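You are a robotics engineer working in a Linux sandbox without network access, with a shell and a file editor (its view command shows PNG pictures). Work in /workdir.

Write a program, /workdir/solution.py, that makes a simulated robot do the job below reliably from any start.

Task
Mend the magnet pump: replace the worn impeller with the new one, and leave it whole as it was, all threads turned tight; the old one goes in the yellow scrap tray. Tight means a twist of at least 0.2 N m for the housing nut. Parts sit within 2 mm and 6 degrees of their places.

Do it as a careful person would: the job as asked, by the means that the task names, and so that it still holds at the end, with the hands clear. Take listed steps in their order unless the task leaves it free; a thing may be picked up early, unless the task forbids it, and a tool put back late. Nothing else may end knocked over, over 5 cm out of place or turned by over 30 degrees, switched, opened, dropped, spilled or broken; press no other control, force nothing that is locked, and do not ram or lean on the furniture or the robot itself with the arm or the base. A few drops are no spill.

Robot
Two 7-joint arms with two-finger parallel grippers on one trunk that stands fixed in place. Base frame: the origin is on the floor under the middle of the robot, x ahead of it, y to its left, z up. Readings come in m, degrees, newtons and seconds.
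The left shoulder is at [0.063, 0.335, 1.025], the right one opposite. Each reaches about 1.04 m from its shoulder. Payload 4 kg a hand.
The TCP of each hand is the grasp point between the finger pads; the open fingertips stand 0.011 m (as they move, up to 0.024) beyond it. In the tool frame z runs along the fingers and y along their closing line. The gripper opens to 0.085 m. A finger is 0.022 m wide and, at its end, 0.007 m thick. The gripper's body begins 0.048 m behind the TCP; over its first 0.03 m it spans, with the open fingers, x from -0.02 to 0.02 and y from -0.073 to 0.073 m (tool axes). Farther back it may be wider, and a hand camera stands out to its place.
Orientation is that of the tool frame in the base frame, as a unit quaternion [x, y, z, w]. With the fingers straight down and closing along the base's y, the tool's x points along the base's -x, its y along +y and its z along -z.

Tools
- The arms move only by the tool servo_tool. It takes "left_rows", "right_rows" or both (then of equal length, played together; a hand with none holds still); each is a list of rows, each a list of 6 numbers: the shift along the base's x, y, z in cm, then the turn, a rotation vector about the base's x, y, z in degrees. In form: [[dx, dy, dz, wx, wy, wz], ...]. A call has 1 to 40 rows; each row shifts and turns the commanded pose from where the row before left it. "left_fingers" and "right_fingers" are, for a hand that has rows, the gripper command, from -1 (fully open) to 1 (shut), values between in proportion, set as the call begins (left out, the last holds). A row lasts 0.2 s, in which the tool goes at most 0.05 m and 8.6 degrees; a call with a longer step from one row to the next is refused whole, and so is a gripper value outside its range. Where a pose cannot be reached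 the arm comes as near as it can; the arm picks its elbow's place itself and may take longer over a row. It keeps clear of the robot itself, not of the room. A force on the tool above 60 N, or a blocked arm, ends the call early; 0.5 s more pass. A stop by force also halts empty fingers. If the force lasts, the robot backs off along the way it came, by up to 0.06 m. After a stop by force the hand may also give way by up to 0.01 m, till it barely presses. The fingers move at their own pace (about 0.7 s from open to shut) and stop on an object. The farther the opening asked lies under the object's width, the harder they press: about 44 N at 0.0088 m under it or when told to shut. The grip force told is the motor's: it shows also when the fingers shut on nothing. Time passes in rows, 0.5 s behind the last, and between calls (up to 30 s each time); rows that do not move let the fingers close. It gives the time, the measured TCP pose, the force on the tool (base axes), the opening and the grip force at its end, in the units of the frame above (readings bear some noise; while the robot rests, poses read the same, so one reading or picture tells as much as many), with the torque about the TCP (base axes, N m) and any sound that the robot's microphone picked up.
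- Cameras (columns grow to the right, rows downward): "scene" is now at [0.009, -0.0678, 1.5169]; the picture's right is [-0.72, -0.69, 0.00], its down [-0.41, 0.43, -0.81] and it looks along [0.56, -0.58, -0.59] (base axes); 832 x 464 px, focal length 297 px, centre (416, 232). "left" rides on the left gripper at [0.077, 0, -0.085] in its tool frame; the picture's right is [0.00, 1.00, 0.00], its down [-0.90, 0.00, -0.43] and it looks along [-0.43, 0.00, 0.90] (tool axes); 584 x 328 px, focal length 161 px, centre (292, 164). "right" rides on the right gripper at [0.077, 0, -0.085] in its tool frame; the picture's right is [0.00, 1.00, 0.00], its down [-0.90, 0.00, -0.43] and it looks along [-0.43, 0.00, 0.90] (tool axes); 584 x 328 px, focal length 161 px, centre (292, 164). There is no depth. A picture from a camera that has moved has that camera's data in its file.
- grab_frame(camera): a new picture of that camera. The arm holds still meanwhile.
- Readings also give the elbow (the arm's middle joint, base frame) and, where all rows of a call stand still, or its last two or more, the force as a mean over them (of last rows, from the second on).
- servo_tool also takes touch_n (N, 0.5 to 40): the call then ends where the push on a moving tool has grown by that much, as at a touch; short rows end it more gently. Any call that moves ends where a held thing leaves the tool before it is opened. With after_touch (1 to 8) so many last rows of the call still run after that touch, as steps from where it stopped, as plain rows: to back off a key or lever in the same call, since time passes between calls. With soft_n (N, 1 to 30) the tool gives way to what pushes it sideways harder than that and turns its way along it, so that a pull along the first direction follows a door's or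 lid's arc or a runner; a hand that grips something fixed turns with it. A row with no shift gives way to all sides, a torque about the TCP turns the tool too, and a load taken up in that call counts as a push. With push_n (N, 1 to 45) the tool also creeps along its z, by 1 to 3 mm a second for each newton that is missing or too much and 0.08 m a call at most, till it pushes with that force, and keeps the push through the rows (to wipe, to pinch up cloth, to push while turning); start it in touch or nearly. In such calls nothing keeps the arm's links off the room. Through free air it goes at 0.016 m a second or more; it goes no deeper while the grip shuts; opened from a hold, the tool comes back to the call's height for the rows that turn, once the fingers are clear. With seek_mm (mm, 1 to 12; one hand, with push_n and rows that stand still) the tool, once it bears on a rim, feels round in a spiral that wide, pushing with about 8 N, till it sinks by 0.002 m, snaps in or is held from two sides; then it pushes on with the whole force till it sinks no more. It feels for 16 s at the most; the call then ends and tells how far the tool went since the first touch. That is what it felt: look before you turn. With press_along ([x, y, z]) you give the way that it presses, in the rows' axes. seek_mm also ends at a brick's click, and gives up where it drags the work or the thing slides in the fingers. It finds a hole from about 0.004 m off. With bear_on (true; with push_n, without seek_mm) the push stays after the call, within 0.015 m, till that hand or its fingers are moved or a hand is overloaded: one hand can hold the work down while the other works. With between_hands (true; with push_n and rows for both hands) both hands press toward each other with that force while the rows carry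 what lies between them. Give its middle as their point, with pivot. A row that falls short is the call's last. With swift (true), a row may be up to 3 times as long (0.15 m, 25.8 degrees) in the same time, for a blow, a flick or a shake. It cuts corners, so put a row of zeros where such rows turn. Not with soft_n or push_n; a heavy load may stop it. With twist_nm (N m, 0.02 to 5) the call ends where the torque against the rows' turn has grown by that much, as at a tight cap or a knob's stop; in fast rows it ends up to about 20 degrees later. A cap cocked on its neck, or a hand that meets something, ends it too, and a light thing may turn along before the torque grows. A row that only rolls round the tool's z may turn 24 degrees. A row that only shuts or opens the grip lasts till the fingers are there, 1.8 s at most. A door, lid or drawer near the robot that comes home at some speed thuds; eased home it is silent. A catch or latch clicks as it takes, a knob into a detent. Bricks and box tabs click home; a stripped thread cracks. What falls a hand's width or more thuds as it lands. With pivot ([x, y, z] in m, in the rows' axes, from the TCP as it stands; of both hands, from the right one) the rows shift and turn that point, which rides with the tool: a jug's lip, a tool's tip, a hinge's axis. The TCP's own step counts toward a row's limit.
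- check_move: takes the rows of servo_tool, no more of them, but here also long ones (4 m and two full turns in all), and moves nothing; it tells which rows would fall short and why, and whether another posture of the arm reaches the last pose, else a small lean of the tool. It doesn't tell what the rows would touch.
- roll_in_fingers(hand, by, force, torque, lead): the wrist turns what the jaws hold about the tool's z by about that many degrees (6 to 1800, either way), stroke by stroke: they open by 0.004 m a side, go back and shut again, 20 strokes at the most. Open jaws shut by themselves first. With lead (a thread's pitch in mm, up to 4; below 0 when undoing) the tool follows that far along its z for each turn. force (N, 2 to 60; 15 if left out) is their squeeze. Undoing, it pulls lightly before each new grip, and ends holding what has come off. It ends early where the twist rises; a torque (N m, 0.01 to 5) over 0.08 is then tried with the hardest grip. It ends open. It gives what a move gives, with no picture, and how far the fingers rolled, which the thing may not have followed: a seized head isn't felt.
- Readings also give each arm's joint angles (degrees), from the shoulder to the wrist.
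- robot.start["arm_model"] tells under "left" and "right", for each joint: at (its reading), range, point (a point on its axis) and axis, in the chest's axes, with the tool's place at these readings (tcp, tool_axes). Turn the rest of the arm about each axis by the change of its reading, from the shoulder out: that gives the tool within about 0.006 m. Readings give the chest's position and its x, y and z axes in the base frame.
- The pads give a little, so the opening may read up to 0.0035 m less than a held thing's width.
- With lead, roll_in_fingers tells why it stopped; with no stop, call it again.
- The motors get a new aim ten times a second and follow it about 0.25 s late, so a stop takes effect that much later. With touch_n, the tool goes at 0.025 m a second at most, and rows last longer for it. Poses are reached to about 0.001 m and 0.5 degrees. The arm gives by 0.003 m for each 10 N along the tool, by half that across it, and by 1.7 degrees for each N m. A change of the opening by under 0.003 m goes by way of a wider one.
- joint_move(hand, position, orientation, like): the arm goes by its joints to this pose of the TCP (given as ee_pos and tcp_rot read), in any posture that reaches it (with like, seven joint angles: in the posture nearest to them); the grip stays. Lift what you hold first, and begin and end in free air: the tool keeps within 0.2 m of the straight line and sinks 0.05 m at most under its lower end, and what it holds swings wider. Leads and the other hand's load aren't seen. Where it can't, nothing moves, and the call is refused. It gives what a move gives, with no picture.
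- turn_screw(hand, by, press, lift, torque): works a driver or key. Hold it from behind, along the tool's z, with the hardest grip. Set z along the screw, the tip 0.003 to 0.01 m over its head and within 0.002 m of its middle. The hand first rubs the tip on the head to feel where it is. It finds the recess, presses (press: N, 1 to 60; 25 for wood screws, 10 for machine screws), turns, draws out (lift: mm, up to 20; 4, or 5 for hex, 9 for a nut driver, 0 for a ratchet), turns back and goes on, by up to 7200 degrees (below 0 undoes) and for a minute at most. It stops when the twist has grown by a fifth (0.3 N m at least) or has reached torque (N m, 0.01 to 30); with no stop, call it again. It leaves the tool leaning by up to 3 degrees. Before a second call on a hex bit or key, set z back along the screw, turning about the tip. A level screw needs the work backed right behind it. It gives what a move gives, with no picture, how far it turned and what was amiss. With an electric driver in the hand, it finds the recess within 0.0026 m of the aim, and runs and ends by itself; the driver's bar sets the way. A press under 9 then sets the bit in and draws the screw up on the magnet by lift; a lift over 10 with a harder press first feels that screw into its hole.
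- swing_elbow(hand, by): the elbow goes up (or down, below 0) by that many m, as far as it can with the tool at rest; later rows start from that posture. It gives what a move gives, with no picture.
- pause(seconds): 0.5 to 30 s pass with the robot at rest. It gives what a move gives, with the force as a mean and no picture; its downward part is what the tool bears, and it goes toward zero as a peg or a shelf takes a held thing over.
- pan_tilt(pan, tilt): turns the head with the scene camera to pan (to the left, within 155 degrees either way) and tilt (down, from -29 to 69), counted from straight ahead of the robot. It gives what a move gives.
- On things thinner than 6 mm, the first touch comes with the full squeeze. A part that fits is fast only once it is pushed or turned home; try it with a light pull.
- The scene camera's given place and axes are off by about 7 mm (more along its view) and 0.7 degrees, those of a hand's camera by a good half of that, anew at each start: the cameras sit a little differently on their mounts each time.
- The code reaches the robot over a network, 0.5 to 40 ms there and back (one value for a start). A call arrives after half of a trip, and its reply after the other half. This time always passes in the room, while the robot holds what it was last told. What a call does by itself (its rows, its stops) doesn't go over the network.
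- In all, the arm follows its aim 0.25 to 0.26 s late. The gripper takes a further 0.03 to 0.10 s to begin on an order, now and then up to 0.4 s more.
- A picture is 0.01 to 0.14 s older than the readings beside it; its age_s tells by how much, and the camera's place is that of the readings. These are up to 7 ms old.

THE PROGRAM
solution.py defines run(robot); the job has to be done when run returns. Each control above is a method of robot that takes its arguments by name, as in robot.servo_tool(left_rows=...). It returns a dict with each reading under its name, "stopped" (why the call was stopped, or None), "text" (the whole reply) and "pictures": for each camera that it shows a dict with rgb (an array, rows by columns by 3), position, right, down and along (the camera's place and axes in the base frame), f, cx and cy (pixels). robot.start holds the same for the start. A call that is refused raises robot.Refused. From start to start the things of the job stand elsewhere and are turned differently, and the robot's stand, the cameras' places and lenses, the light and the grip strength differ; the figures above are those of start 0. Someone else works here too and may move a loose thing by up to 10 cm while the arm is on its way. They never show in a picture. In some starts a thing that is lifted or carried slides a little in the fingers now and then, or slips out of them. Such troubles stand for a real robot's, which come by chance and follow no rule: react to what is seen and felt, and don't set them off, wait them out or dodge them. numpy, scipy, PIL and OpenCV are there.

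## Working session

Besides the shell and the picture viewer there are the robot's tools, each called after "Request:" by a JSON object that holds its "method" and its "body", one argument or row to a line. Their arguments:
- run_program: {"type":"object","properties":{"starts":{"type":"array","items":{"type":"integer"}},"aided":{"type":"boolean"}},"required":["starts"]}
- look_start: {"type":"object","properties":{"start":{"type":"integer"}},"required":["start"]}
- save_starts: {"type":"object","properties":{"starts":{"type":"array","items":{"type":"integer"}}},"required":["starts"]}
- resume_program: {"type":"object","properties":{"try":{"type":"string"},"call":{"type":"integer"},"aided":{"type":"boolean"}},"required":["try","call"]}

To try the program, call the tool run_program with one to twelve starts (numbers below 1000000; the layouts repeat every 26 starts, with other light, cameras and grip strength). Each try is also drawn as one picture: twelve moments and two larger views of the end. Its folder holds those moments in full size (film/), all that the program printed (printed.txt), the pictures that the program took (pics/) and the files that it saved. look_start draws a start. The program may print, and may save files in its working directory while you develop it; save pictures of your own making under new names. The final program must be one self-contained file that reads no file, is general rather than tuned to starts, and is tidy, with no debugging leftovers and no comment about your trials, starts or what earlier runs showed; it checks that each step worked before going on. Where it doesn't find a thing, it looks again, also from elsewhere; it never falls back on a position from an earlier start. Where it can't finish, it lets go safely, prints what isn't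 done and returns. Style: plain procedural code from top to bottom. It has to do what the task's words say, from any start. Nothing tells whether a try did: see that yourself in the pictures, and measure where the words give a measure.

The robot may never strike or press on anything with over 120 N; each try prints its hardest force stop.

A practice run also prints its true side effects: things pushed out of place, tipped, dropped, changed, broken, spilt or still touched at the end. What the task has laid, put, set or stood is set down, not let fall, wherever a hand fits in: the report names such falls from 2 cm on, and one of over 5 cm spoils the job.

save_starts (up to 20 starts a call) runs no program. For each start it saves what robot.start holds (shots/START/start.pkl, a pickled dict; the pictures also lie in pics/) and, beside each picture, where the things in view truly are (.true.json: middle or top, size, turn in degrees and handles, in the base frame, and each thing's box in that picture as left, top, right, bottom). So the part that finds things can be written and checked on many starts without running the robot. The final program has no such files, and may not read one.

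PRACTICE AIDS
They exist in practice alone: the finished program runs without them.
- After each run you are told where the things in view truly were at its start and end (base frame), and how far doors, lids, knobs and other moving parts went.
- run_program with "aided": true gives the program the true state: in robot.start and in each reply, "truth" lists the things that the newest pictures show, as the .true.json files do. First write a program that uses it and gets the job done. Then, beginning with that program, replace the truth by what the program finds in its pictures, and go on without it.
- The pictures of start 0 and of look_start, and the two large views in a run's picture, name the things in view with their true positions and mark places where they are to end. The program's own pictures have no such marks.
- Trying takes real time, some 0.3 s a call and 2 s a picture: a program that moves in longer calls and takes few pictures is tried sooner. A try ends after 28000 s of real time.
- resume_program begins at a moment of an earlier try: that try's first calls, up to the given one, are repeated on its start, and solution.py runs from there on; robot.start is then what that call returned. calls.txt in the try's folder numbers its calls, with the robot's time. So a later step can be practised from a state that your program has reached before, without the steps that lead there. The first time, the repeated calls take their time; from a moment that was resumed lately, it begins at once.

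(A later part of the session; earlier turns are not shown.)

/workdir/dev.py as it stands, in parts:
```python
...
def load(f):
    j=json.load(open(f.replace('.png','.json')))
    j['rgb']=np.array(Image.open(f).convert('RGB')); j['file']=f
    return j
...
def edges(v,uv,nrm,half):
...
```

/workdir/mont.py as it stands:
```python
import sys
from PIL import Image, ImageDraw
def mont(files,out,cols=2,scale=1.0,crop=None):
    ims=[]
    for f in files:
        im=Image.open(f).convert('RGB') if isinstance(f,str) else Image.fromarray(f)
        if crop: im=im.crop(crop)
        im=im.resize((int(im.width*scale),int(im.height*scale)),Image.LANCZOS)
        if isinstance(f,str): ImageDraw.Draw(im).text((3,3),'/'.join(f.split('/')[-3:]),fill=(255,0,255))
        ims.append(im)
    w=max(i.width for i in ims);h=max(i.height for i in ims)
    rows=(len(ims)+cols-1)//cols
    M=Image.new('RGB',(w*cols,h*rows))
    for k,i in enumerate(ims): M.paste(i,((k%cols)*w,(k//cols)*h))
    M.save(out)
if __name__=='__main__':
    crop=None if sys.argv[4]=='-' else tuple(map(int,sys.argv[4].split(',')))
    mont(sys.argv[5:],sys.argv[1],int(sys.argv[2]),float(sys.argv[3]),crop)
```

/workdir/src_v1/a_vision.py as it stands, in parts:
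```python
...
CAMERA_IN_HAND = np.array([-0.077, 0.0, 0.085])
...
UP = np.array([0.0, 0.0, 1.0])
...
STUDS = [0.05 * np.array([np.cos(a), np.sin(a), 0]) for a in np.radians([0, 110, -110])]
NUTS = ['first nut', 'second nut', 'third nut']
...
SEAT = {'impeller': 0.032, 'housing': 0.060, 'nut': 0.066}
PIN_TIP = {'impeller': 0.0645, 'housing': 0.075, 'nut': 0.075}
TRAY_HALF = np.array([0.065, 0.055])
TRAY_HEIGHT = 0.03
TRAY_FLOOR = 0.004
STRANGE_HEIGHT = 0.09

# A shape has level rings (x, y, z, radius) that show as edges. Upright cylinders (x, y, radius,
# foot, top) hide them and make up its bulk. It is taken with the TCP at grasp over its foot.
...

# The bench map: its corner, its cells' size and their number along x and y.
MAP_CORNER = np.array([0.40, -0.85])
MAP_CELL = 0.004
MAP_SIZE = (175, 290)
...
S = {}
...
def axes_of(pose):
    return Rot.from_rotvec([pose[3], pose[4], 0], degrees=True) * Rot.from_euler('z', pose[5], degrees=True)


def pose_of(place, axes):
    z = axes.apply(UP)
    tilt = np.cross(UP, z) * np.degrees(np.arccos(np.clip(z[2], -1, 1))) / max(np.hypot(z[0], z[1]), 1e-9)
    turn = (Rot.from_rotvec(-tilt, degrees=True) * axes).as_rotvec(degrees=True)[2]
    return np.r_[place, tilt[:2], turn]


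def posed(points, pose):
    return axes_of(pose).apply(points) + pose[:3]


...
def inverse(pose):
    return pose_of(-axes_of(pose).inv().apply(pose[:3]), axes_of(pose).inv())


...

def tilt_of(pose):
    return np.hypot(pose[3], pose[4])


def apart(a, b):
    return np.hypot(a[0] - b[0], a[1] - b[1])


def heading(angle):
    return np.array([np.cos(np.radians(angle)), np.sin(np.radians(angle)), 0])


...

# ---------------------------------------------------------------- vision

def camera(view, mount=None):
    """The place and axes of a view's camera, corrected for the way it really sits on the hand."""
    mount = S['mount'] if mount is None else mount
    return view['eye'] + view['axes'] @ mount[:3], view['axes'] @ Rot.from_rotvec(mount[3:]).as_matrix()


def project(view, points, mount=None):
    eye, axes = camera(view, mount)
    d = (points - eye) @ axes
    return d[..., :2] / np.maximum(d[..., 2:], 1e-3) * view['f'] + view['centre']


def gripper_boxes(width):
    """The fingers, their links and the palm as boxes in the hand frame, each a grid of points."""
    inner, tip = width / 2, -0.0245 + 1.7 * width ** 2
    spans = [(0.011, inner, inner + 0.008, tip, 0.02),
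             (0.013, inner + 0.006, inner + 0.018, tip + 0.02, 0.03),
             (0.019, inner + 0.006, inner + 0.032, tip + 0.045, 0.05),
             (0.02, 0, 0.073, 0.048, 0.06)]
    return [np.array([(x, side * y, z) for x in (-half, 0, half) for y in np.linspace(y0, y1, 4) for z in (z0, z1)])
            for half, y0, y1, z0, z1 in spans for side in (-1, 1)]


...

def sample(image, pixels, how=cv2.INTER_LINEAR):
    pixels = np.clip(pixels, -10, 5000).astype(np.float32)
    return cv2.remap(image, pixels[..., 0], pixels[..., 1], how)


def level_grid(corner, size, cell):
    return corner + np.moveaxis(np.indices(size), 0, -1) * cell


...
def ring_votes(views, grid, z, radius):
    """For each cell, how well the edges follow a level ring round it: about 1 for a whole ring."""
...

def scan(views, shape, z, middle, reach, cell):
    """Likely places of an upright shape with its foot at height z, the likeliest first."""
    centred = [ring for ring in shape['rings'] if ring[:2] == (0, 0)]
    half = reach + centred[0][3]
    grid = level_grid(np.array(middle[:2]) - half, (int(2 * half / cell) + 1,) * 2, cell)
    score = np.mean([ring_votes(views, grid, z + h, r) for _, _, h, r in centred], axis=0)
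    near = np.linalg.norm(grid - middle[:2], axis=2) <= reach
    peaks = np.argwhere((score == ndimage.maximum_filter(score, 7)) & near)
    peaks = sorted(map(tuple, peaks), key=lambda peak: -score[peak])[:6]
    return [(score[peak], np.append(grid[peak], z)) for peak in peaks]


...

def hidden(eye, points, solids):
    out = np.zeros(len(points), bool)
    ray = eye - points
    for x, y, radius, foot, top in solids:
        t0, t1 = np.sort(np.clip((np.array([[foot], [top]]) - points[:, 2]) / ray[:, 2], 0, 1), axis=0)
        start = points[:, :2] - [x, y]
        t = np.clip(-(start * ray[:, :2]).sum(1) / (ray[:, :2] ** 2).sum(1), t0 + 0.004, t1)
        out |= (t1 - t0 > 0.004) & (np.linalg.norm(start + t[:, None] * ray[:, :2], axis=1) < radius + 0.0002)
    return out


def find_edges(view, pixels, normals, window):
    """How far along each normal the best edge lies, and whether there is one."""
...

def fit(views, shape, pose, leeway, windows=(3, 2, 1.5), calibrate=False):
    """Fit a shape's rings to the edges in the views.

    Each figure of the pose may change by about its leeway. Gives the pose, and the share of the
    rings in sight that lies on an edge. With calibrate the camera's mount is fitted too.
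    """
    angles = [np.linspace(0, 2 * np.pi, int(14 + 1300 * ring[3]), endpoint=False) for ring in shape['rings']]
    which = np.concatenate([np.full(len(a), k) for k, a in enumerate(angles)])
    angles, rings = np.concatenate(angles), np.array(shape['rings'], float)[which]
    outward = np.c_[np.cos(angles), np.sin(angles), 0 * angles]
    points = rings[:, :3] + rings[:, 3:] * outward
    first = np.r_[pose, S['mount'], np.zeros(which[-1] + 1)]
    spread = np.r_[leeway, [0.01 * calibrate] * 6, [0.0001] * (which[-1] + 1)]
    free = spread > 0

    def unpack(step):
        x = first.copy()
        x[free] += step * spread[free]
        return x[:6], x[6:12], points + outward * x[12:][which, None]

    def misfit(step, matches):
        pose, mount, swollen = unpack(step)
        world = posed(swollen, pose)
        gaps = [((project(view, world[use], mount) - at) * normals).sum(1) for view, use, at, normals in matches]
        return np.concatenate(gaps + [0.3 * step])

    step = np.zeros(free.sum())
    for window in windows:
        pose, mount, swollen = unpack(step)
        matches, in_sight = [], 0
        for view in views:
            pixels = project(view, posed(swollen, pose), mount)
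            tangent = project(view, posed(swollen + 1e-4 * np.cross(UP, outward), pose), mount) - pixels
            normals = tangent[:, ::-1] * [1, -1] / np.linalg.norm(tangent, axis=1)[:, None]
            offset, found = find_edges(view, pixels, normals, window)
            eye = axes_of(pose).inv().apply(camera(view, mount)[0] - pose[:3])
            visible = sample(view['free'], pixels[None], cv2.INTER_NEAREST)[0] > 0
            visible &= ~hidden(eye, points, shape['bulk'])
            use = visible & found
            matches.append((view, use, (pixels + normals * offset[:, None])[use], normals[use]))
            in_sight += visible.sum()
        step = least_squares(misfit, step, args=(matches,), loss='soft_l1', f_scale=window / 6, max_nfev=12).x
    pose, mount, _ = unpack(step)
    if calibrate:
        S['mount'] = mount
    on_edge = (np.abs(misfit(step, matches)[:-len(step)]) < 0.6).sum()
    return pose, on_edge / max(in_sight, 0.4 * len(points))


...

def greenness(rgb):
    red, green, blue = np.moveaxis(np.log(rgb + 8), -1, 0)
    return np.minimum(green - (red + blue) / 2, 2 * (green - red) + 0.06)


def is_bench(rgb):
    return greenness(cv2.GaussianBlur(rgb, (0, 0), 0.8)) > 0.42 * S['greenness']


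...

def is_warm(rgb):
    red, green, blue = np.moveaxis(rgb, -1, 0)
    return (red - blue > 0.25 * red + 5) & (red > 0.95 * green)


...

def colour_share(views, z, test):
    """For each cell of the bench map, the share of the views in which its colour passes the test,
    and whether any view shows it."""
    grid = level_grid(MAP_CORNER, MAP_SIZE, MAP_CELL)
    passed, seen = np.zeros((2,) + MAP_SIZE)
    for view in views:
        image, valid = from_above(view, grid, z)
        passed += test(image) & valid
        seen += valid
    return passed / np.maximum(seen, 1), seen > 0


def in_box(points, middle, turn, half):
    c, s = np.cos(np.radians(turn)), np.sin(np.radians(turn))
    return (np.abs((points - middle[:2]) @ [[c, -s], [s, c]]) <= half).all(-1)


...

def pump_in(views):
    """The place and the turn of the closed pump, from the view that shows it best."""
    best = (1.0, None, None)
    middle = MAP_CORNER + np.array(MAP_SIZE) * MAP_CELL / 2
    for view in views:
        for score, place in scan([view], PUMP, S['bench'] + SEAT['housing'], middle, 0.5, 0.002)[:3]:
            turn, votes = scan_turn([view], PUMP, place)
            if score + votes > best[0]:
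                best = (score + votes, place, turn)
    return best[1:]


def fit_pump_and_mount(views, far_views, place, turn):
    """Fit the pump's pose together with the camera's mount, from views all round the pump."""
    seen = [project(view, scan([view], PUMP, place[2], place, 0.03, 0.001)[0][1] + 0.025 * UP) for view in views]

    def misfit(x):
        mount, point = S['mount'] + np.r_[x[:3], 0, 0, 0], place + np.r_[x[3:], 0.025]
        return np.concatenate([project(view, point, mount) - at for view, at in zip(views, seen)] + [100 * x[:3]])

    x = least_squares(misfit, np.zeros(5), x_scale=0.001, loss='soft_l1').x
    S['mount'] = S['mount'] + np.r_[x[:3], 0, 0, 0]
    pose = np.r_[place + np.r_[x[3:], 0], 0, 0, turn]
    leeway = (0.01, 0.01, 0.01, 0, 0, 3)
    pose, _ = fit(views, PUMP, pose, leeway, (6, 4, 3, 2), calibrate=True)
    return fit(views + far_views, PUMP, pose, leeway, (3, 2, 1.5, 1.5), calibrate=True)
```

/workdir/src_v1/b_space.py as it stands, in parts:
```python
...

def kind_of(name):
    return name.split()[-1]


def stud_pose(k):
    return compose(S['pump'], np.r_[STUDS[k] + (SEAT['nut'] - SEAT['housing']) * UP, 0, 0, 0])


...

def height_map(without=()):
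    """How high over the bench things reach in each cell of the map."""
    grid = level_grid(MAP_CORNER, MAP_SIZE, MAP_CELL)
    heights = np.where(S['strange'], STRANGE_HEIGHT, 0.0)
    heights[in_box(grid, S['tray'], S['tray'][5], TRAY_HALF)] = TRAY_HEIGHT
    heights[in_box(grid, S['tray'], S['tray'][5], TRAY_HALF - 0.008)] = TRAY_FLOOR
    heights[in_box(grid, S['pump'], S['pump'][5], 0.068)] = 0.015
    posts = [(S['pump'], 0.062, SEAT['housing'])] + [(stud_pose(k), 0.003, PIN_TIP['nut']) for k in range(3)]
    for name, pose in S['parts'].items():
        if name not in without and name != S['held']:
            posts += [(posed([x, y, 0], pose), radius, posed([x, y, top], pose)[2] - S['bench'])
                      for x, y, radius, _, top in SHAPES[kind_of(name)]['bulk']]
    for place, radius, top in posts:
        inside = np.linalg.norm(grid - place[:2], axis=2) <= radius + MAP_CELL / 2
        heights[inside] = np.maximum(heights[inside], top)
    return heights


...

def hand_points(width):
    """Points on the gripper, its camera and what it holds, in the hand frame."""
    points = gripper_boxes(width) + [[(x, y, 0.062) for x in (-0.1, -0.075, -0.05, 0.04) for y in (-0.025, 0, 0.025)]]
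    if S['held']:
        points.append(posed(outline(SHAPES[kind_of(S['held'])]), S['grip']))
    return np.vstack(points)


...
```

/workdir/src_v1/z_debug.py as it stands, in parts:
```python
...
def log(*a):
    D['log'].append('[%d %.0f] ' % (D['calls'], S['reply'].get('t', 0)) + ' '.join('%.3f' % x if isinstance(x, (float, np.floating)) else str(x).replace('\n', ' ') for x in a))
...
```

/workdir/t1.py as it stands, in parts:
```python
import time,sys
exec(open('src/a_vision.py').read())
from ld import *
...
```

View /tmp/m1.png

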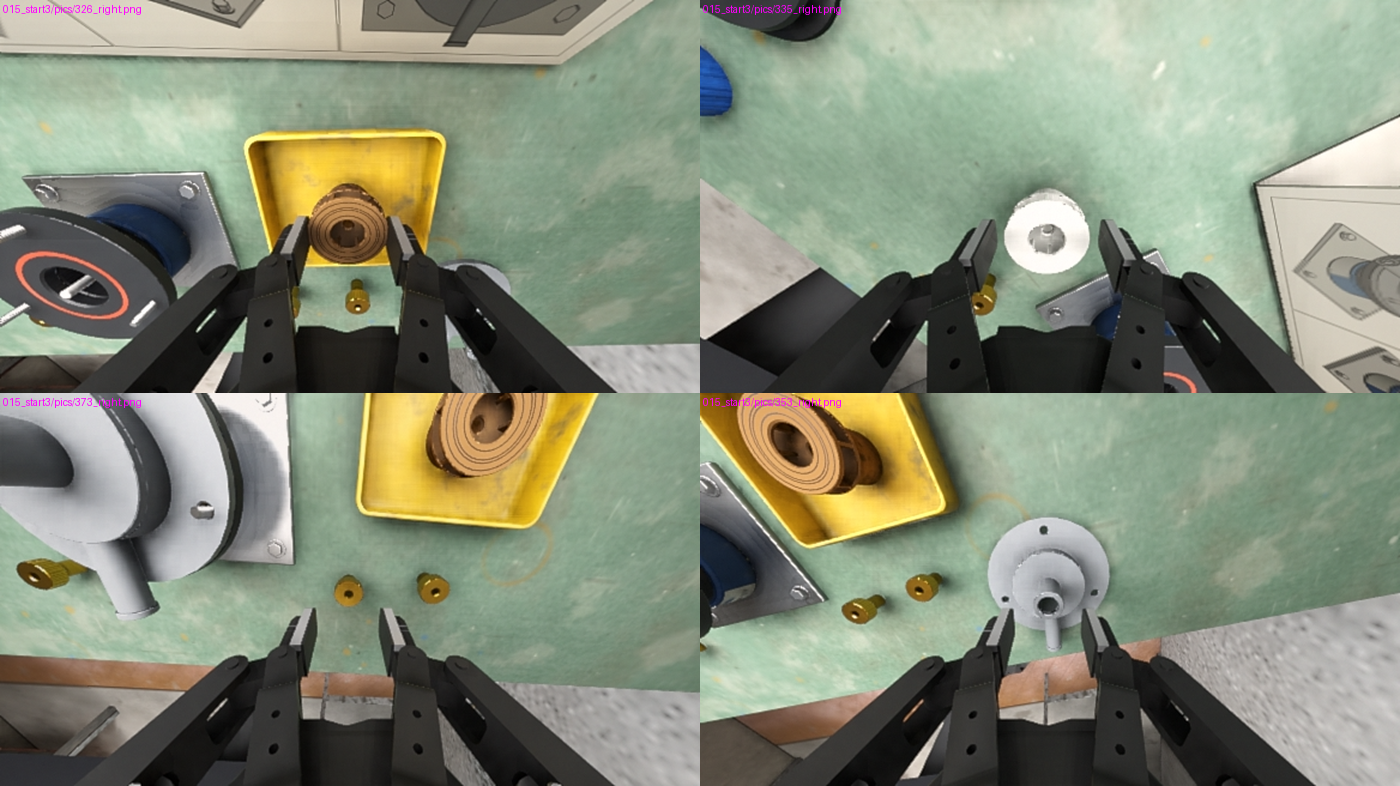

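```bash
cd /workdir && python3 - <<'E'
import re
s=open('src/a_vision.py').read()

# shapes
a=s.index('# A shape has level rings'); b=s.index('# The bench map')
s=s[:a]+'''# A shape has rings (x, y, z, radius) that show as edges. Cylinders (x, y, radius, foot, top) hide
# them and make up its bulk. It is gripped round its waist, with the TCP at grasp over its foot.
NUT = {
    'rings': [(0, 0, 0.029, 0.0119), (0, 0, 0.029, 0.0037), (0, 0, 0.020, 0.0119), (0, 0, 0.0, 0.006)],
    'bulk': [(0, 0, 0.0119, 0.020, 0.029), (0, 0, 0.006, 0.0, 0.020)],
    'waist': 0.023, 'grasp': 0.0425, 'width': 0.0245, 'open': 0.042, 'radius': 0.013,
}
IMPELLER = {
    'rings': [(0, 0, 0.044, 0.026), (0, 0, 0.044, 0.011), (0, 0, 0.032, 0.026), (0, 0, 0.0, 0.018)],
    'bulk': [(0, 0, 0.026, 0.032, 0.044), (0, 0, 0.018, 0.0, 0.032)],
    'waist': 0.038, 'grasp': 0.053, 'width': 0.052, 'open': 0.068, 'radius': 0.026,
}
HOUSING = {
    'rings': [(0, 0, 0.006, 0.061), (0, 0, 0.023, 0.034), (0, 0, 0.056, 0.012), (0, 0, 0.056, 0.008)]
    + [(x, y, 0.006, 0.0035) for x, y, _ in STUDS],
    'bulk': [(0, 0, 0.061, 0.0, 0.006), (0, 0, 0.034, 0.006, 0.023), (0, 0, 0.012, 0.023, 0.056)]
    + [(x, 0, 0.0075, 0.008, 0.023) for x in (-0.04, -0.05, -0.06, -0.07)],
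    'waist': 0.045, 'grasp': 0.053, 'width': 0.0235, 'open': 0.045, 'radius': 0.077,
}
PUMP = {
    'rings': HOUSING['rings'][:4] + [(x, y, z + 0.006, r) for x, y, _ in STUDS for _, _, z, r in NUT['rings'][:2]],
    'bulk': HOUSING['bulk']
    + [(x, y, r, a + 0.006, b + 0.006) for x, y, _ in STUDS for _, _, r, a, b in NUT['bulk']],
    'waist': 0.0,
}
PUMP_BODY = {'bulk': [(0, 0, 0.034, -0.055, -0.008), (0, 0, 0.061, -0.008, 0.0)]}
SHAPES = {'nut': NUT, 'impeller': IMPELLER, 'housing': HOUSING}

'''+s[b:]

s=s.replace('''def tilt_of(pose):''','''def backed(pose, by):
    """The pose, drawn back along its own z."""
    return np.r_[posed(by * UP, pose), pose[3:]]


def tilt_of(pose):''')

s=s.replace('''# ---------------------------------------------------------------- vision
''','''# ---------------------------------------------------------------- shapes

def kind_of(name):
    return name.split()[-1]


def shape_of(name):
    return SHAPES[kind_of(name)]


def centred(shape):
    """The shape without what lies off its axis."""
    return dict(shape, **{key: [item for item in shape[key] if item[:2] == (0, 0)] for key in ('rings', 'bulk')})


def blocks_of(shape, grow=0.0):
    """Points on the rims of each cylinder of a shape."""
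    circle = np.array([heading(angle) for angle in range(0, 360, 20)])
    return np.array([np.vstack([circle * (radius + grow) + [x, y, z] for z in (foot - grow, top + grow)])
                     for x, y, radius, foot, top in shape['bulk']])


def outline(shape, grow=0.0):
    return np.vstack(blocks_of(shape, grow))


def box_corners(half, foot, top):
    return np.array([(i * half[0], j * half[1], z) for i in (-1, 1) for j in (-1, 1) for z in (foot, top)])


def gripper_boxes(width):
    """The fingers, their links and the palm as boxes in the hand frame, each a grid of points."""
    inner, tip = width / 2, -0.0245 + 1.7 * width ** 2
    spans = [(0.011, inner, inner + 0.008, tip, 0.02),
             (0.013, inner + 0.006, inner + 0.018, tip + 0.02, 0.03),
             (0.019, inner + 0.006, inner + 0.032, tip + 0.045, 0.05),
             (0.02, 0, 0.073, 0.048, 0.06)]
    return [np.array([(x, side * y, z) for x in (-half, 0, half) for y in np.linspace(y0, y1, 4) for z in (z0, z1)])
            for half, y0, y1, z0, z1 in spans for side in (-1, 1)]


def known_things(but=None):
    """What stands on the bench as (name, convex blocks of points), the lowest first."""
    things = [('plate', [posed(box_corners(PLATE_HALF, -SEAT['housing'], -0.048), S['pump'])]),
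              ('tray', [posed(box_corners(TRAY_HALF + 0.004, -TRAY_FLOOR, TRAY_HEIGHT), S['tray'])]),
              ('body', [posed(block, S['pump']) for block in blocks_of(PUMP_BODY)])]
    return things + [(name, [posed(block, pose) for block in blocks_of(shape_of(name), 0.002)])
                     for name, pose in S['parts'].items() if name not in (but, S['held'], S['lost'])]


# ---------------------------------------------------------------- vision
''')
a=s.index('def gripper_boxes(width):', s.index('def project(')); b=s.index('def sample(')
s=s[:a]+'''def silhouette(view, blocks):
    """The pixels of a view that convex blocks of points cover."""
    covered = np.zeros(view['rgb'].shape[:2], np.uint8)
    for block in blocks:
        pixels = np.clip(project(view, block), -3000, 3000)
        cv2.fillConvexPoly(covered, cv2.convexHull(np.round(pixels).astype(np.int32)), 1)
    return covered > 0


def in_frame(view, pose):
    """The view, with its camera given in the frame of a pose."""
    return dict(view, eye=posed(view['eye'], inverse(pose)), axes=axes_of(pose).inv().as_matrix() @ view['axes'])


def in_hand_frame(view):
    return dict(in_frame(view, view['hand']), eye=CAMERA_IN_HAND)


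def unhidden(view, blocks):
    """The pixels of a view that these blocks of points in the hand frame leave free."""
    return np.pad(~silhouette(in_hand_frame(view), blocks)[3:-3, 3:-3], 3).astype(np.uint8)


'''+s[b:]
s=s.replace("TRAY_HALF = ","PLATE_HALF = np.array([0.068, 0.068])\nTRAY_HALF = ")

a=s.index('def scan(views'); b=s.index('def hidden(')
s=s[:a]+'''def scan(view, shape, z, middle, reach, cell):
    """Likely places of an upright shape with its foot at height z, the likeliest first."""
    rings = centred(shape)['rings']
    half = reach + rings[0][3]
    grid = level_grid(np.array(middle[:2]) - half, (int(2 * half / cell) + 1,) * 2, cell)
    score = np.mean([ring_votes([view], grid, z + h, r) for _, _, h, r in rings], axis=0)
    near = np.linalg.norm(grid - middle[:2], axis=2) <= reach
    peaks = np.argwhere((score == ndimage.maximum_filter(score, 7)) & near)
    peaks = sorted(map(tuple, peaks), key=lambda peak: -score[peak])[:3]
    return [(score[peak], np.append(grid[peak], z)) for peak in peaks]


def scan_turn(views, shape, pose, within=180):
    """The pose, turned about its axis to where the rings off that axis fit best, and how well they do."""
    views, grid = [in_frame(view, pose) for view in views], level_grid(np.full(2, -0.07), (141, 141), 0.001)
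    rings = {ring[2:] for ring in shape['rings'] if ring[:2] != (0, 0)}
    score = ndimage.maximum_filter(np.mean([ring_votes(views, grid, h, r) for h, r in rings], axis=0), 3)
    turns = np.arange(-within, within)
    spots = np.array([Rot.from_euler('z', turns[:, None], degrees=True).apply(stud) for stud in STUDS])
    votes = sample(score, (spots[..., 1::-1] + 0.07) / 0.001).mean(0)
    return pose + np.r_[0, 0, 0, 0, 0, turns[votes.argmax()]], votes.max()


'''+s[b:]

a=s.index('def fit(views'); b=s.index('def greenness(')
s=s[:a]+'''def fit(views, shape, pose, leeway, windows=(3, 2, 1.5), calibrate=False):
    """Fit a shape's rings to the edges in the views.

    Its waist may shift along and turn about x, y and z by about the six figures of leeway. Gives
    the pose, and the share of the rings in sight that lies on an edge. With calibrate the camera's
    mount is fitted too.
    """
    angles = [np.linspace(0, 2 * np.pi, int(14 + 1300 * ring[3]), endpoint=False) for ring in shape['rings']]
    which = np.concatenate([np.full(len(a), k) for k, a in enumerate(angles)])
    angles, rings = np.concatenate(angles), np.array(shape['rings'], float)[which]
    outward = np.c_[np.cos(angles), np.sin(angles), 0 * angles]
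    points, waist = rings[:, :3] + rings[:, 3:] * outward, shape['waist'] * UP
    axes, pivot = axes_of(pose).as_matrix(), posed(waist, pose)
    spread = np.r_[leeway[:3], np.radians(leeway[3:]), [0.01 * calibrate] * 6, [SWELL] * (which[-1] + 1)]
    free = spread > 0

    def unpack(step):
        x = np.zeros(len(spread))
        x[free] = step * spread[free]
        turned = cv2.Rodrigues(x[3:6])[0] @ axes
        foot = pivot + x[:3] - turned @ waist
        return foot, turned, S['mount'] + x[6:12], (points + outward * x[12:][which, None]) @ turned.T + foot

    def misfit(step, matches):
        _, _, mount, world = unpack(step)
        gaps = [((project(view, world[use], mount) - at) * normals).sum(1) for view, use, at, normals in matches]
        return np.concatenate(gaps + [0.3 * step])

    step = np.zeros(free.sum())
    for window in windows:
        foot, turned, mount, world = unpack(step)
        matches, in_sight = [], 0
        for view in views:
            pixels = project(view, world, mount)
            tangent = project(view, world + 1e-4 * np.cross(UP, outward) @ turned.T, mount) - pixels
            normals = tangent[:, ::-1] * [1, -1] / np.linalg.norm(tangent, axis=1)[:, None]
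            offset, found = find_edges(view, pixels, normals, window)
            visible = sample(view['free'], pixels[None], cv2.INTER_NEAREST)[0] > 0
            visible &= ~hidden((camera(view, mount)[0] - foot) @ turned, points, shape['bulk'])
            use = visible & found
            matches.append((view, use, (pixels + normals * offset[:, None])[use], normals[use]))
            in_sight += visible.sum()
        step = least_squares(misfit, step, args=(matches,), loss='soft_l1', f_scale=window / 6, max_nfev=12).x
    foot, turned, mount, _ = unpack(step)
    if calibrate:
        S['mount'] = mount
    on_edge = (np.abs(misfit(step, matches)[:-len(step)]) < 0.6).sum()
    return pose_of(foot, Rot.from_matrix(turned)), on_edge / max(in_sight, 0.3 * len(points))


'''+s[b:]
s=s.replace("STRANGE_HEIGHT = 0.09","STRANGE_HEIGHT = 0.09\nSWELL = 0.0001")
s=s.replace("view['axes'] @ Rot.from_rotvec(mount[3:]).as_matrix()","view['axes'] @ cv2.Rodrigues(mount[3:])[0]")

a=s.index('def is_warm('); b=s.index('def colour_share(')
s=s[:a]+'''def has_colour(name, rgb):
    """Where the colour is that of a part: pale, brown or brassy."""
    red, green, blue = np.moveaxis(rgb, -1, 0)
    if name in PALE:
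        return (rgb.min(-1) > 0.75 * rgb.max(-1)) & (rgb.min(-1) > 90) & ~is_bench(rgb)
    warm = (red - blue > 0.25 * red + 5) & (red > 0.95 * green)
    return warm & (green - blue < 0.66 * (red - blue)) if name == 'worn impeller' else warm


def with_signs(view, name):
    """The view with a sign for each pixel: above 0 where it shows the part, below where it does not."""
    covered, alike = np.zeros((2,) + view['free'].shape, bool)
    for other, blocks in known_things(but=name):
        pixels = silhouette(view, blocks)
        covered |= pixels
        alike[pixels] = other in PALE if name in PALE else other not in PALE + ['body'] + ['tray'] * (name not in NUTS)
    signs = np.where(has_colour(name, view['rgb']), 1.0 - alike, np.where(covered, -0.3, -1.0)) * view['free']
    return dict(view, signs=signs.astype(np.float32))


def support(views, points):
    """For a grid of points, how well the views' signs agree that they lie in the part: up to 1."""
    total, seen = np.zeros((2,) + points.shape[:2])
    for view in views:
        pixels = project(view, points)
        total += sample(view['signs'], pixels)
        seen += sample(view['free'], pixels, cv2.INTER_NEAREST)
    return total / np.maximum(seen, min(len(views), 2))


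'''+s[b:]
s=s.replace("PITCH = ","PALE = ['new impeller', 'housing', 'plate']\nPITCH = ")

a=s.index('def pump_in(')
s=s[:a]+'''def pump_in(views):
    """The rough pose of the closed pump, from the view that shows it best; None if none does."""
    best = (1.0, None)
    middle = MAP_CORNER + np.array(MAP_SIZE) * MAP_CELL / 2
    for view in views:
        for score, place in scan(view, PUMP, S['bench'] + SEAT['housing'], middle, 0.5, 0.002):
            pose, votes = scan_turn([view], PUMP, np.r_[place, 0, 0, 0])
            if score + votes > best[0]:
                best = (score + votes, pose)
    return best[1]


def fit_pump_and_mount(views, far_views, rough):
    """Fit the pump's pose together with the camera's mount, from views all round the pump."""
    seen = [project(view, scan(view, PUMP, rough[2], rough, 0.03, 0.001)[0][1] + 0.025 * UP) for view in views]

    def misfit(x):
        mount, point = S['mount'] + np.r_[x[:3], 0, 0, 0], rough[:3] + np.r_[x[3:], 0.025]
        return np.concatenate([project(view, point, mount) - at for view, at in zip(views, seen)] + [100 * x[:3]])

    x = least_squares(misfit, np.zeros(5), x_scale=0.001, loss='soft_l1').x
    S['mount'] = S['mount'] + np.r_[x[:3], 0, 0, 0]
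    leeway = (0.01, 0.01, 0.01, 0, 0, 3)
    pose, _ = fit(views, PUMP, rough + np.r_[x[3:], 0, 0, 0, 0], leeway, (6, 4, 3, 2), calibrate=True)
    return fit(views + far_views, PUMP, pose, leeway, (3, 2, 1.5, 1.5), calibrate=True)


def blobs_in(views, name, near, reach):
    """Places within reach of another where the views agree on a lump of the part's colour, best first."""
    views, radius = [with_signs(view, name) for view in views], shape_of(name)['radius']
    grid, levels = level_grid(MAP_CORNER, MAP_SIZE, MAP_CELL), np.arange(0.004, 0.14, MAP_CELL)
    volume = np.dstack([support(views, np.dstack([grid, np.full(MAP_SIZE, S['bench'] + z)])) for z in levels])
    volume = ndimage.gaussian_filter(volume, min(radius / 3, 0.012) / MAP_CELL, mode='constant')
    distance = np.linalg.norm(grid - near[:2], axis=2)
    highest = ndimage.maximum_filter(height_map(name, strange=False), int(2 * radius / MAP_CELL)) + 1.5 * radius + 0.01
    volume[(levels > highest[..., None]) | ((distance > reach) | S['barred'])[..., None]] = -1
    peaks = np.argwhere((volume == ndimage.maximum_filter(volume, 11)) & (volume > 0.15))
    peaks = sorted(map(tuple, peaks), key=lambda peak: 0.5 * distance[peak[:2]] - volume[peak])
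    log('  blobs', name, [(np.round(grid[p[:2]], 3), round(levels[p[2]], 3), round(volume[p], 2)) for p in peaks[:4]]) #D
    return [np.append(grid[peak[:2]], S['bench'] + levels[peak[2]]) for peak in peaks]


def rough_poses(views, shape, place):
    """Poses near a place in which a shape fills the lump that the views show, best first."""
    cell, slack = 0.001 + shape['rings'][0][3] / 14, 7
    points = outline(shape, -0.5 * cell)
    middle = points.mean(0)
    half = int(np.linalg.norm(points - middle, axis=1).max() / cell) + 1 + slack
    cube = place + (np.moveaxis(np.indices((2 * half + 1,) * 3), 0, -1) - half) * cell
    volume = support(views, cube.reshape(2 * half + 1, -1, 3)).reshape(cube.shape[:3])
    volume[cube[..., 2] < S['bench'] - cell] = -3
    shifted = np.lib.stride_tricks.sliding_window_view(volume, (2 * slack + 1,) * 3)
    found = []
    for tilt in [*range(0, 180, 15), 179]:
        for way in np.arange(0, 360, 360 / (1 + int(24 * np.sin(np.radians(tilt))))):
            pose = np.r_[0, 0, 0, tilt * heading(way)]
            cells = np.round(posed(points - middle, pose) / cell).astype(int) + half - slack
            score = shifted[tuple(cells.T)].mean(0)
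            shift = (np.array(np.unravel_index(score.argmax(), score.shape)) - slack) * cell
            found.append((score.max(), np.r_[place + shift - posed(middle, pose), pose[3:]]))
    poses = []
    for _, pose in sorted(found, key=lambda pair: -pair[0]):
        if all(angle_between(pose, other) > 25 for other in poses):
            poses.append(pose)
    return poses


def refit(views, name, pose, leeway, windows=(5, 3, 2, 1.5)):
    """Fit a part's pose to views with signs. Gives it, and a mark up to 1 for its edges and its colour."""
    shape = shape_of(name)
    pose, quality = fit(views, centred(shape), pose, leeway, windows)
    if shape is HOUSING:
        pose = scan_turn(views, shape, pose, 180 if len(views) > 2 else 20)[0]
        pose, quality = fit(views, shape, pose, (*leeway[:5], 2))
    colour = support(views, posed(outline(centred(shape), -0.002), pose)[None]).mean()
    log('    refit', name, pose, quality, colour) #D
    return pose, quality - 0.5 * max(0.8 - colour, 0)


def pose_in(views, name, place):
    """The pose of a part that stands or lies in any way near a place, or None."""
    places = blobs_in(views, name, place, 0.05)
    if not places:
        return None
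    views = [with_signs(view, name) for view in views]
    fits = [refit(views, name, pose, (0.003, 0.003, 0.003, 8, 8, 8))
            for pose in rough_poses(views, centred(shape_of(name)), places[0])[:8]]
    pose, mark = max(fits, key=lambda pair: pair[1])
    return pose if mark > GOOD_MARK else None
'''
s=s.replace('''def apart(a, b):''','''def angle_between(a, b):
    """The angle between the z axes of two poses."""
    return np.degrees(np.arccos(np.clip(axes_of(a).apply(UP) @ axes_of(b).apply(UP), -1, 1)))


def apart(a, b):''')
s=s.replace("SWELL = 0.0001","SWELL = 0.0001\nGOOD_MARK = 0.5")
open('src/a_vision.py','w').write(s)

s=open('src/b_space.py').read()
s=s.replace('''def kind_of(name):
    return name.split()[-1]


''','')
a=s.index('def height_map('); b=s.index('def hand_points(')
s=s[:a]+'''def height_map(without=None, strange=True):
    """How high over the bench things reach in each cell of the map."""
    grid, heights = level_grid(MAP_CORNER, MAP_SIZE, MAP_CELL), np.zeros(MAP_SIZE)
    things = known_things(but=without) + [('stud', [posed(box_corners((0.003, 0.003), 0, 0.009), stud_pose(k))])
                                          for k in range(3)]
    for name, blocks in things:
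        for block in blocks:
            corners = np.round((block[:, 1::-1] - MAP_CORNER[::-1]) / MAP_CELL).astype(np.int32)
            top = np.zeros(MAP_SIZE)
            cv2.fillConvexPoly(top, cv2.convexHull(corners), float(block[:, 2].max() - S['bench']))
            if name == 'tray':
                top[in_box(grid, S['tray'], S['tray'][5], TRAY_HALF - 0.008)] = TRAY_FLOOR
            heights = np.maximum(heights, top)
    return np.maximum(heights, np.maximum(S['strange'], S['doubtful'])) if strange else heights


'''+s[b:]
open('src/b_space.py','w').write(s)
E
cat > rv.py <<'E'
import pickle, glob, numpy as np
from PIL import Image
from scipy.spatial.transform import Rotation as Rot
np.set_printoptions(precision=4, suppress=True, linewidth=220)
def runviews(run, ns):
    V, st = pickle.load(open(f'/workdir/runs/{run}/views.pkl','rb'))
    F = sorted(glob.glob(f'/workdir/runs/{run}/pics/*right.png'), key=lambda f:int(f.split('/')[-1].split('_')[0]))
    F = F[len(F)-len(V):]
    for v,f in zip(V,F):
        v['file']=f; v['u8']=np.array(Image.open(f).convert('RGB')); v['rgb']=v['u8'].astype(np.float32)
        v['hand']=v['here']
        ns['S']['mount']=V[-1]['mount']
        v['free']=ns['unhidden'](v,ns['gripper_boxes'](v['width']))
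    ns['S']['bench']=V[-1]['bench']; ns['S']['mount']=V[-1]['mount']; ns['states']=st
    return V
def lib(verbose=False):
    ns={'log':(lambda *a:print(*['%.3f'%x if isinstance(x,(float,np.floating)) else x for x in a])) if verbose else (lambda *a:None)}
    exec(''.join(open(f'/workdir/src/{n}.py').read() for n in ('a_vision','b_space','c_motion','d_job')),ns)
    return ns
E
cat t1.py | head -30; python3 - <<'E'
import pickle,glob,json
for s in range(26):
    f=glob.glob(f'/workdir/shots/{s}/pics/*scene*.true.json')
    T=json.load(open(f[0])); T=T if isinstance(T,list) else T.get('things',T)
    d={t['name']:t for t in T}
    g=lambda n:(d[n].get('centre') or d[n].get('top')) if n in d else None
    print(s,'imp',g('new impeller'),'leaf',g('leaflet'),d.get('leaflet',{}).get('yaw'),'tray',g('scrap tray'),'H',g('pump housing'))
E
```

```text
import time,sys
exec(open('src/a_vision.py').read())
from ld import *
from mont import mont
np.set_printoptions(precision=2,suppress=True,linewidth=200)
def mk(v,bias):
    w={'rgb':v['rgb'].astype(np.float32),'eye':v['position']-bias,'axes':np.array([v['right'],v['down'],v['along']]).T,'f':v['f'],'centre':np.array([v['cx'],v['cy']])-.5,'hand':Rot.from_quat(v['rot'])*DOWN.inv(),'width':v['width']}
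    w['free']=unhidden(w,gripper_boxes(w['width'])); return w
def views(s):
    sh,T=ld(s); S['mount']=np.zeros(6); S['bench']=.725
    bias=np.mean([v['position']-v['tcp']-(Rot.from_quat(v['rot'])*DOWN.inv()).apply(CAMERA_IN_HAND) for v in sh[1:]],0)
    return [mk(v,bias) for v in sh[1:]],T
if __name__=='__main__':
  ims=[]
  for s in STARTS:
    V,T=views(s); t=time.time()
    C=np.array(tr(T,'pump housing')[0]['centre'])+[.008,0,-.028]
    out=[]
    for v in V[3:6]:
        c=scan([v],PUMP,.785,np.array([.72,-.27]),.42,.002)
        out.append('%.2f %s %s next %.2f'%(c[0][0],((c[0][1]-C)[:2]*1000).round(),np.array(scan_turn([v],PUMP,c[0][1])),c[1][0]))
    print(s,' | '.join(out),'%.1f'%(time.time()-t))
    g=colour_share(V[:6],.725,is_green); y=colour_share(V[:6],.755,is_yellow)
    ims.append((np.dstack([y,(g>0)*.5+g*.5,0*g])[::-1,::-1]*255).astype(np.uint8))
    r=tray_in(V[:6]); print('   tray',None if r is None else (r[0]-tr(T,'yellow scrap tray')[0]['top'])*1000)
  ims.append((V[0]['rgb']*(.4+.6*V[0]['free'][...,None])).astype(np.uint8)[::2,::2])
  mont(ims,'pics/a.png',4,1.4)
0 imp [0.86, -0.292, 0.747] leaf None None tray [0.592, -0.385, 0.74] H [0.702, -0.21, 0.813]
1 imp [0.63, -0.401, 0.747] leaf None None tray [0.75, -0.35, 0.74] H [0.702, -0.16, 0.813]
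2 imp [0.712, 0.01, 0.747] leaf None None tray [0.651, -0.366, 0.74] H [0.702, -0.16, 0.813]
3 imp [0.714, -0.003, 0.747] leaf None None tray None H [0.702, -0.16, 0.813]
4 imp [0.661, -0.02, 0.747] leaf None None tray [0.68, -0.305, 0.74] H [0.702, -0.16, 0.813]
5 imp [0.532, -0.323, 0.747] leaf None None tray [0.75, -0.35, 0.74] H [0.702, -0.16, 0.813]
6 imp [0.597, -0.377, 0.747] leaf None None tray [0.747, -0.302, 0.74] H [0.702, -0.16, 0.813]
7 imp [0.57, -0.35, 0.747] leaf None None tray [0.702, -0.468, 0.74] H [0.702, -0.26, 0.813]
8 imp [0.608, -0.4, 0.747] leaf None None tray None H [0.702, -0.16, 0.813]
9 imp [0.767, -0.29, 0.747] leaf None None tray [0.616, -0.307, 0.74] H [0.702, -0.16, 0.813]
10 imp [0.681, -0.056, 0.747] leaf None None tray None H [0.702, -0.16, 0.813]
11 imp [0.778, -0.139, 0.747] leaf None None tray None H [0.702, -0.26, 0.813]
12 imp [0.613, -0.527, 0.747] leaf None None tray None H [0.702, -0.26, 0.813]
13 imp [0.595, -0.137, 0.747] leaf None None tray None H [0.702, -0.16, 0.813]
14 imp [0.698, 0.003, 0.747] leaf None None tray [0.713, -0.325, 0.74] H [0.702, -0.16, 0.813]
15 imp [0.624, -0.331, 0.747] leaf None None tray None H [0.702, -0.16, 0.813]
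16 imp [0.568, -0.232, 0.747] leaf None None tray [0.63, -0.447, 0.74] H [0.702, -0.21, 0.813]
17 imp [0.622, -0.361, 0.747] leaf None None tray [0.75, -0.35, 0.74] H [0.702, -0.16, 0.813]
18 imp [0.587, -0.235, 0.747] leaf None None tray [0.646, -0.382, 0.74] H [0.702, -0.16, 0.813]
19 imp [0.568, -0.286, 0.747] leaf None None tray [0.622, -0.51, 0.74] H [0.702, -0.26, 0.813]
20 imp [0.776, -0.13, 0.747] leaf None None tray None H [0.702, -0.26, 0.813]
21 imp [0.701, -0.003, 0.747] leaf None None tray [0.654, -0.317, 0.74] H [0.702, -0.16, 0.813]
22 imp [0.561, -0.303, 0.747] leaf None None tray [0.696, -0.354, 0.74] H [0.702, -0.16, 0.813]
23 imp [0.826, -0.206, 0.747] leaf None None tray [0.592, -0.446, 0.74] H [0.702, -0.21, 0.813]
24 imp [0.569, -0.146, 0.747] leaf None None tray [0.75, -0.35, 0.74] H [0.702, -0.16, 0.813]
25 imp [0.589, -0.268, 0.747] leaf None None tray [0.75, -0.35, 0.74] H [0.702, -0.16, 0.813]
```

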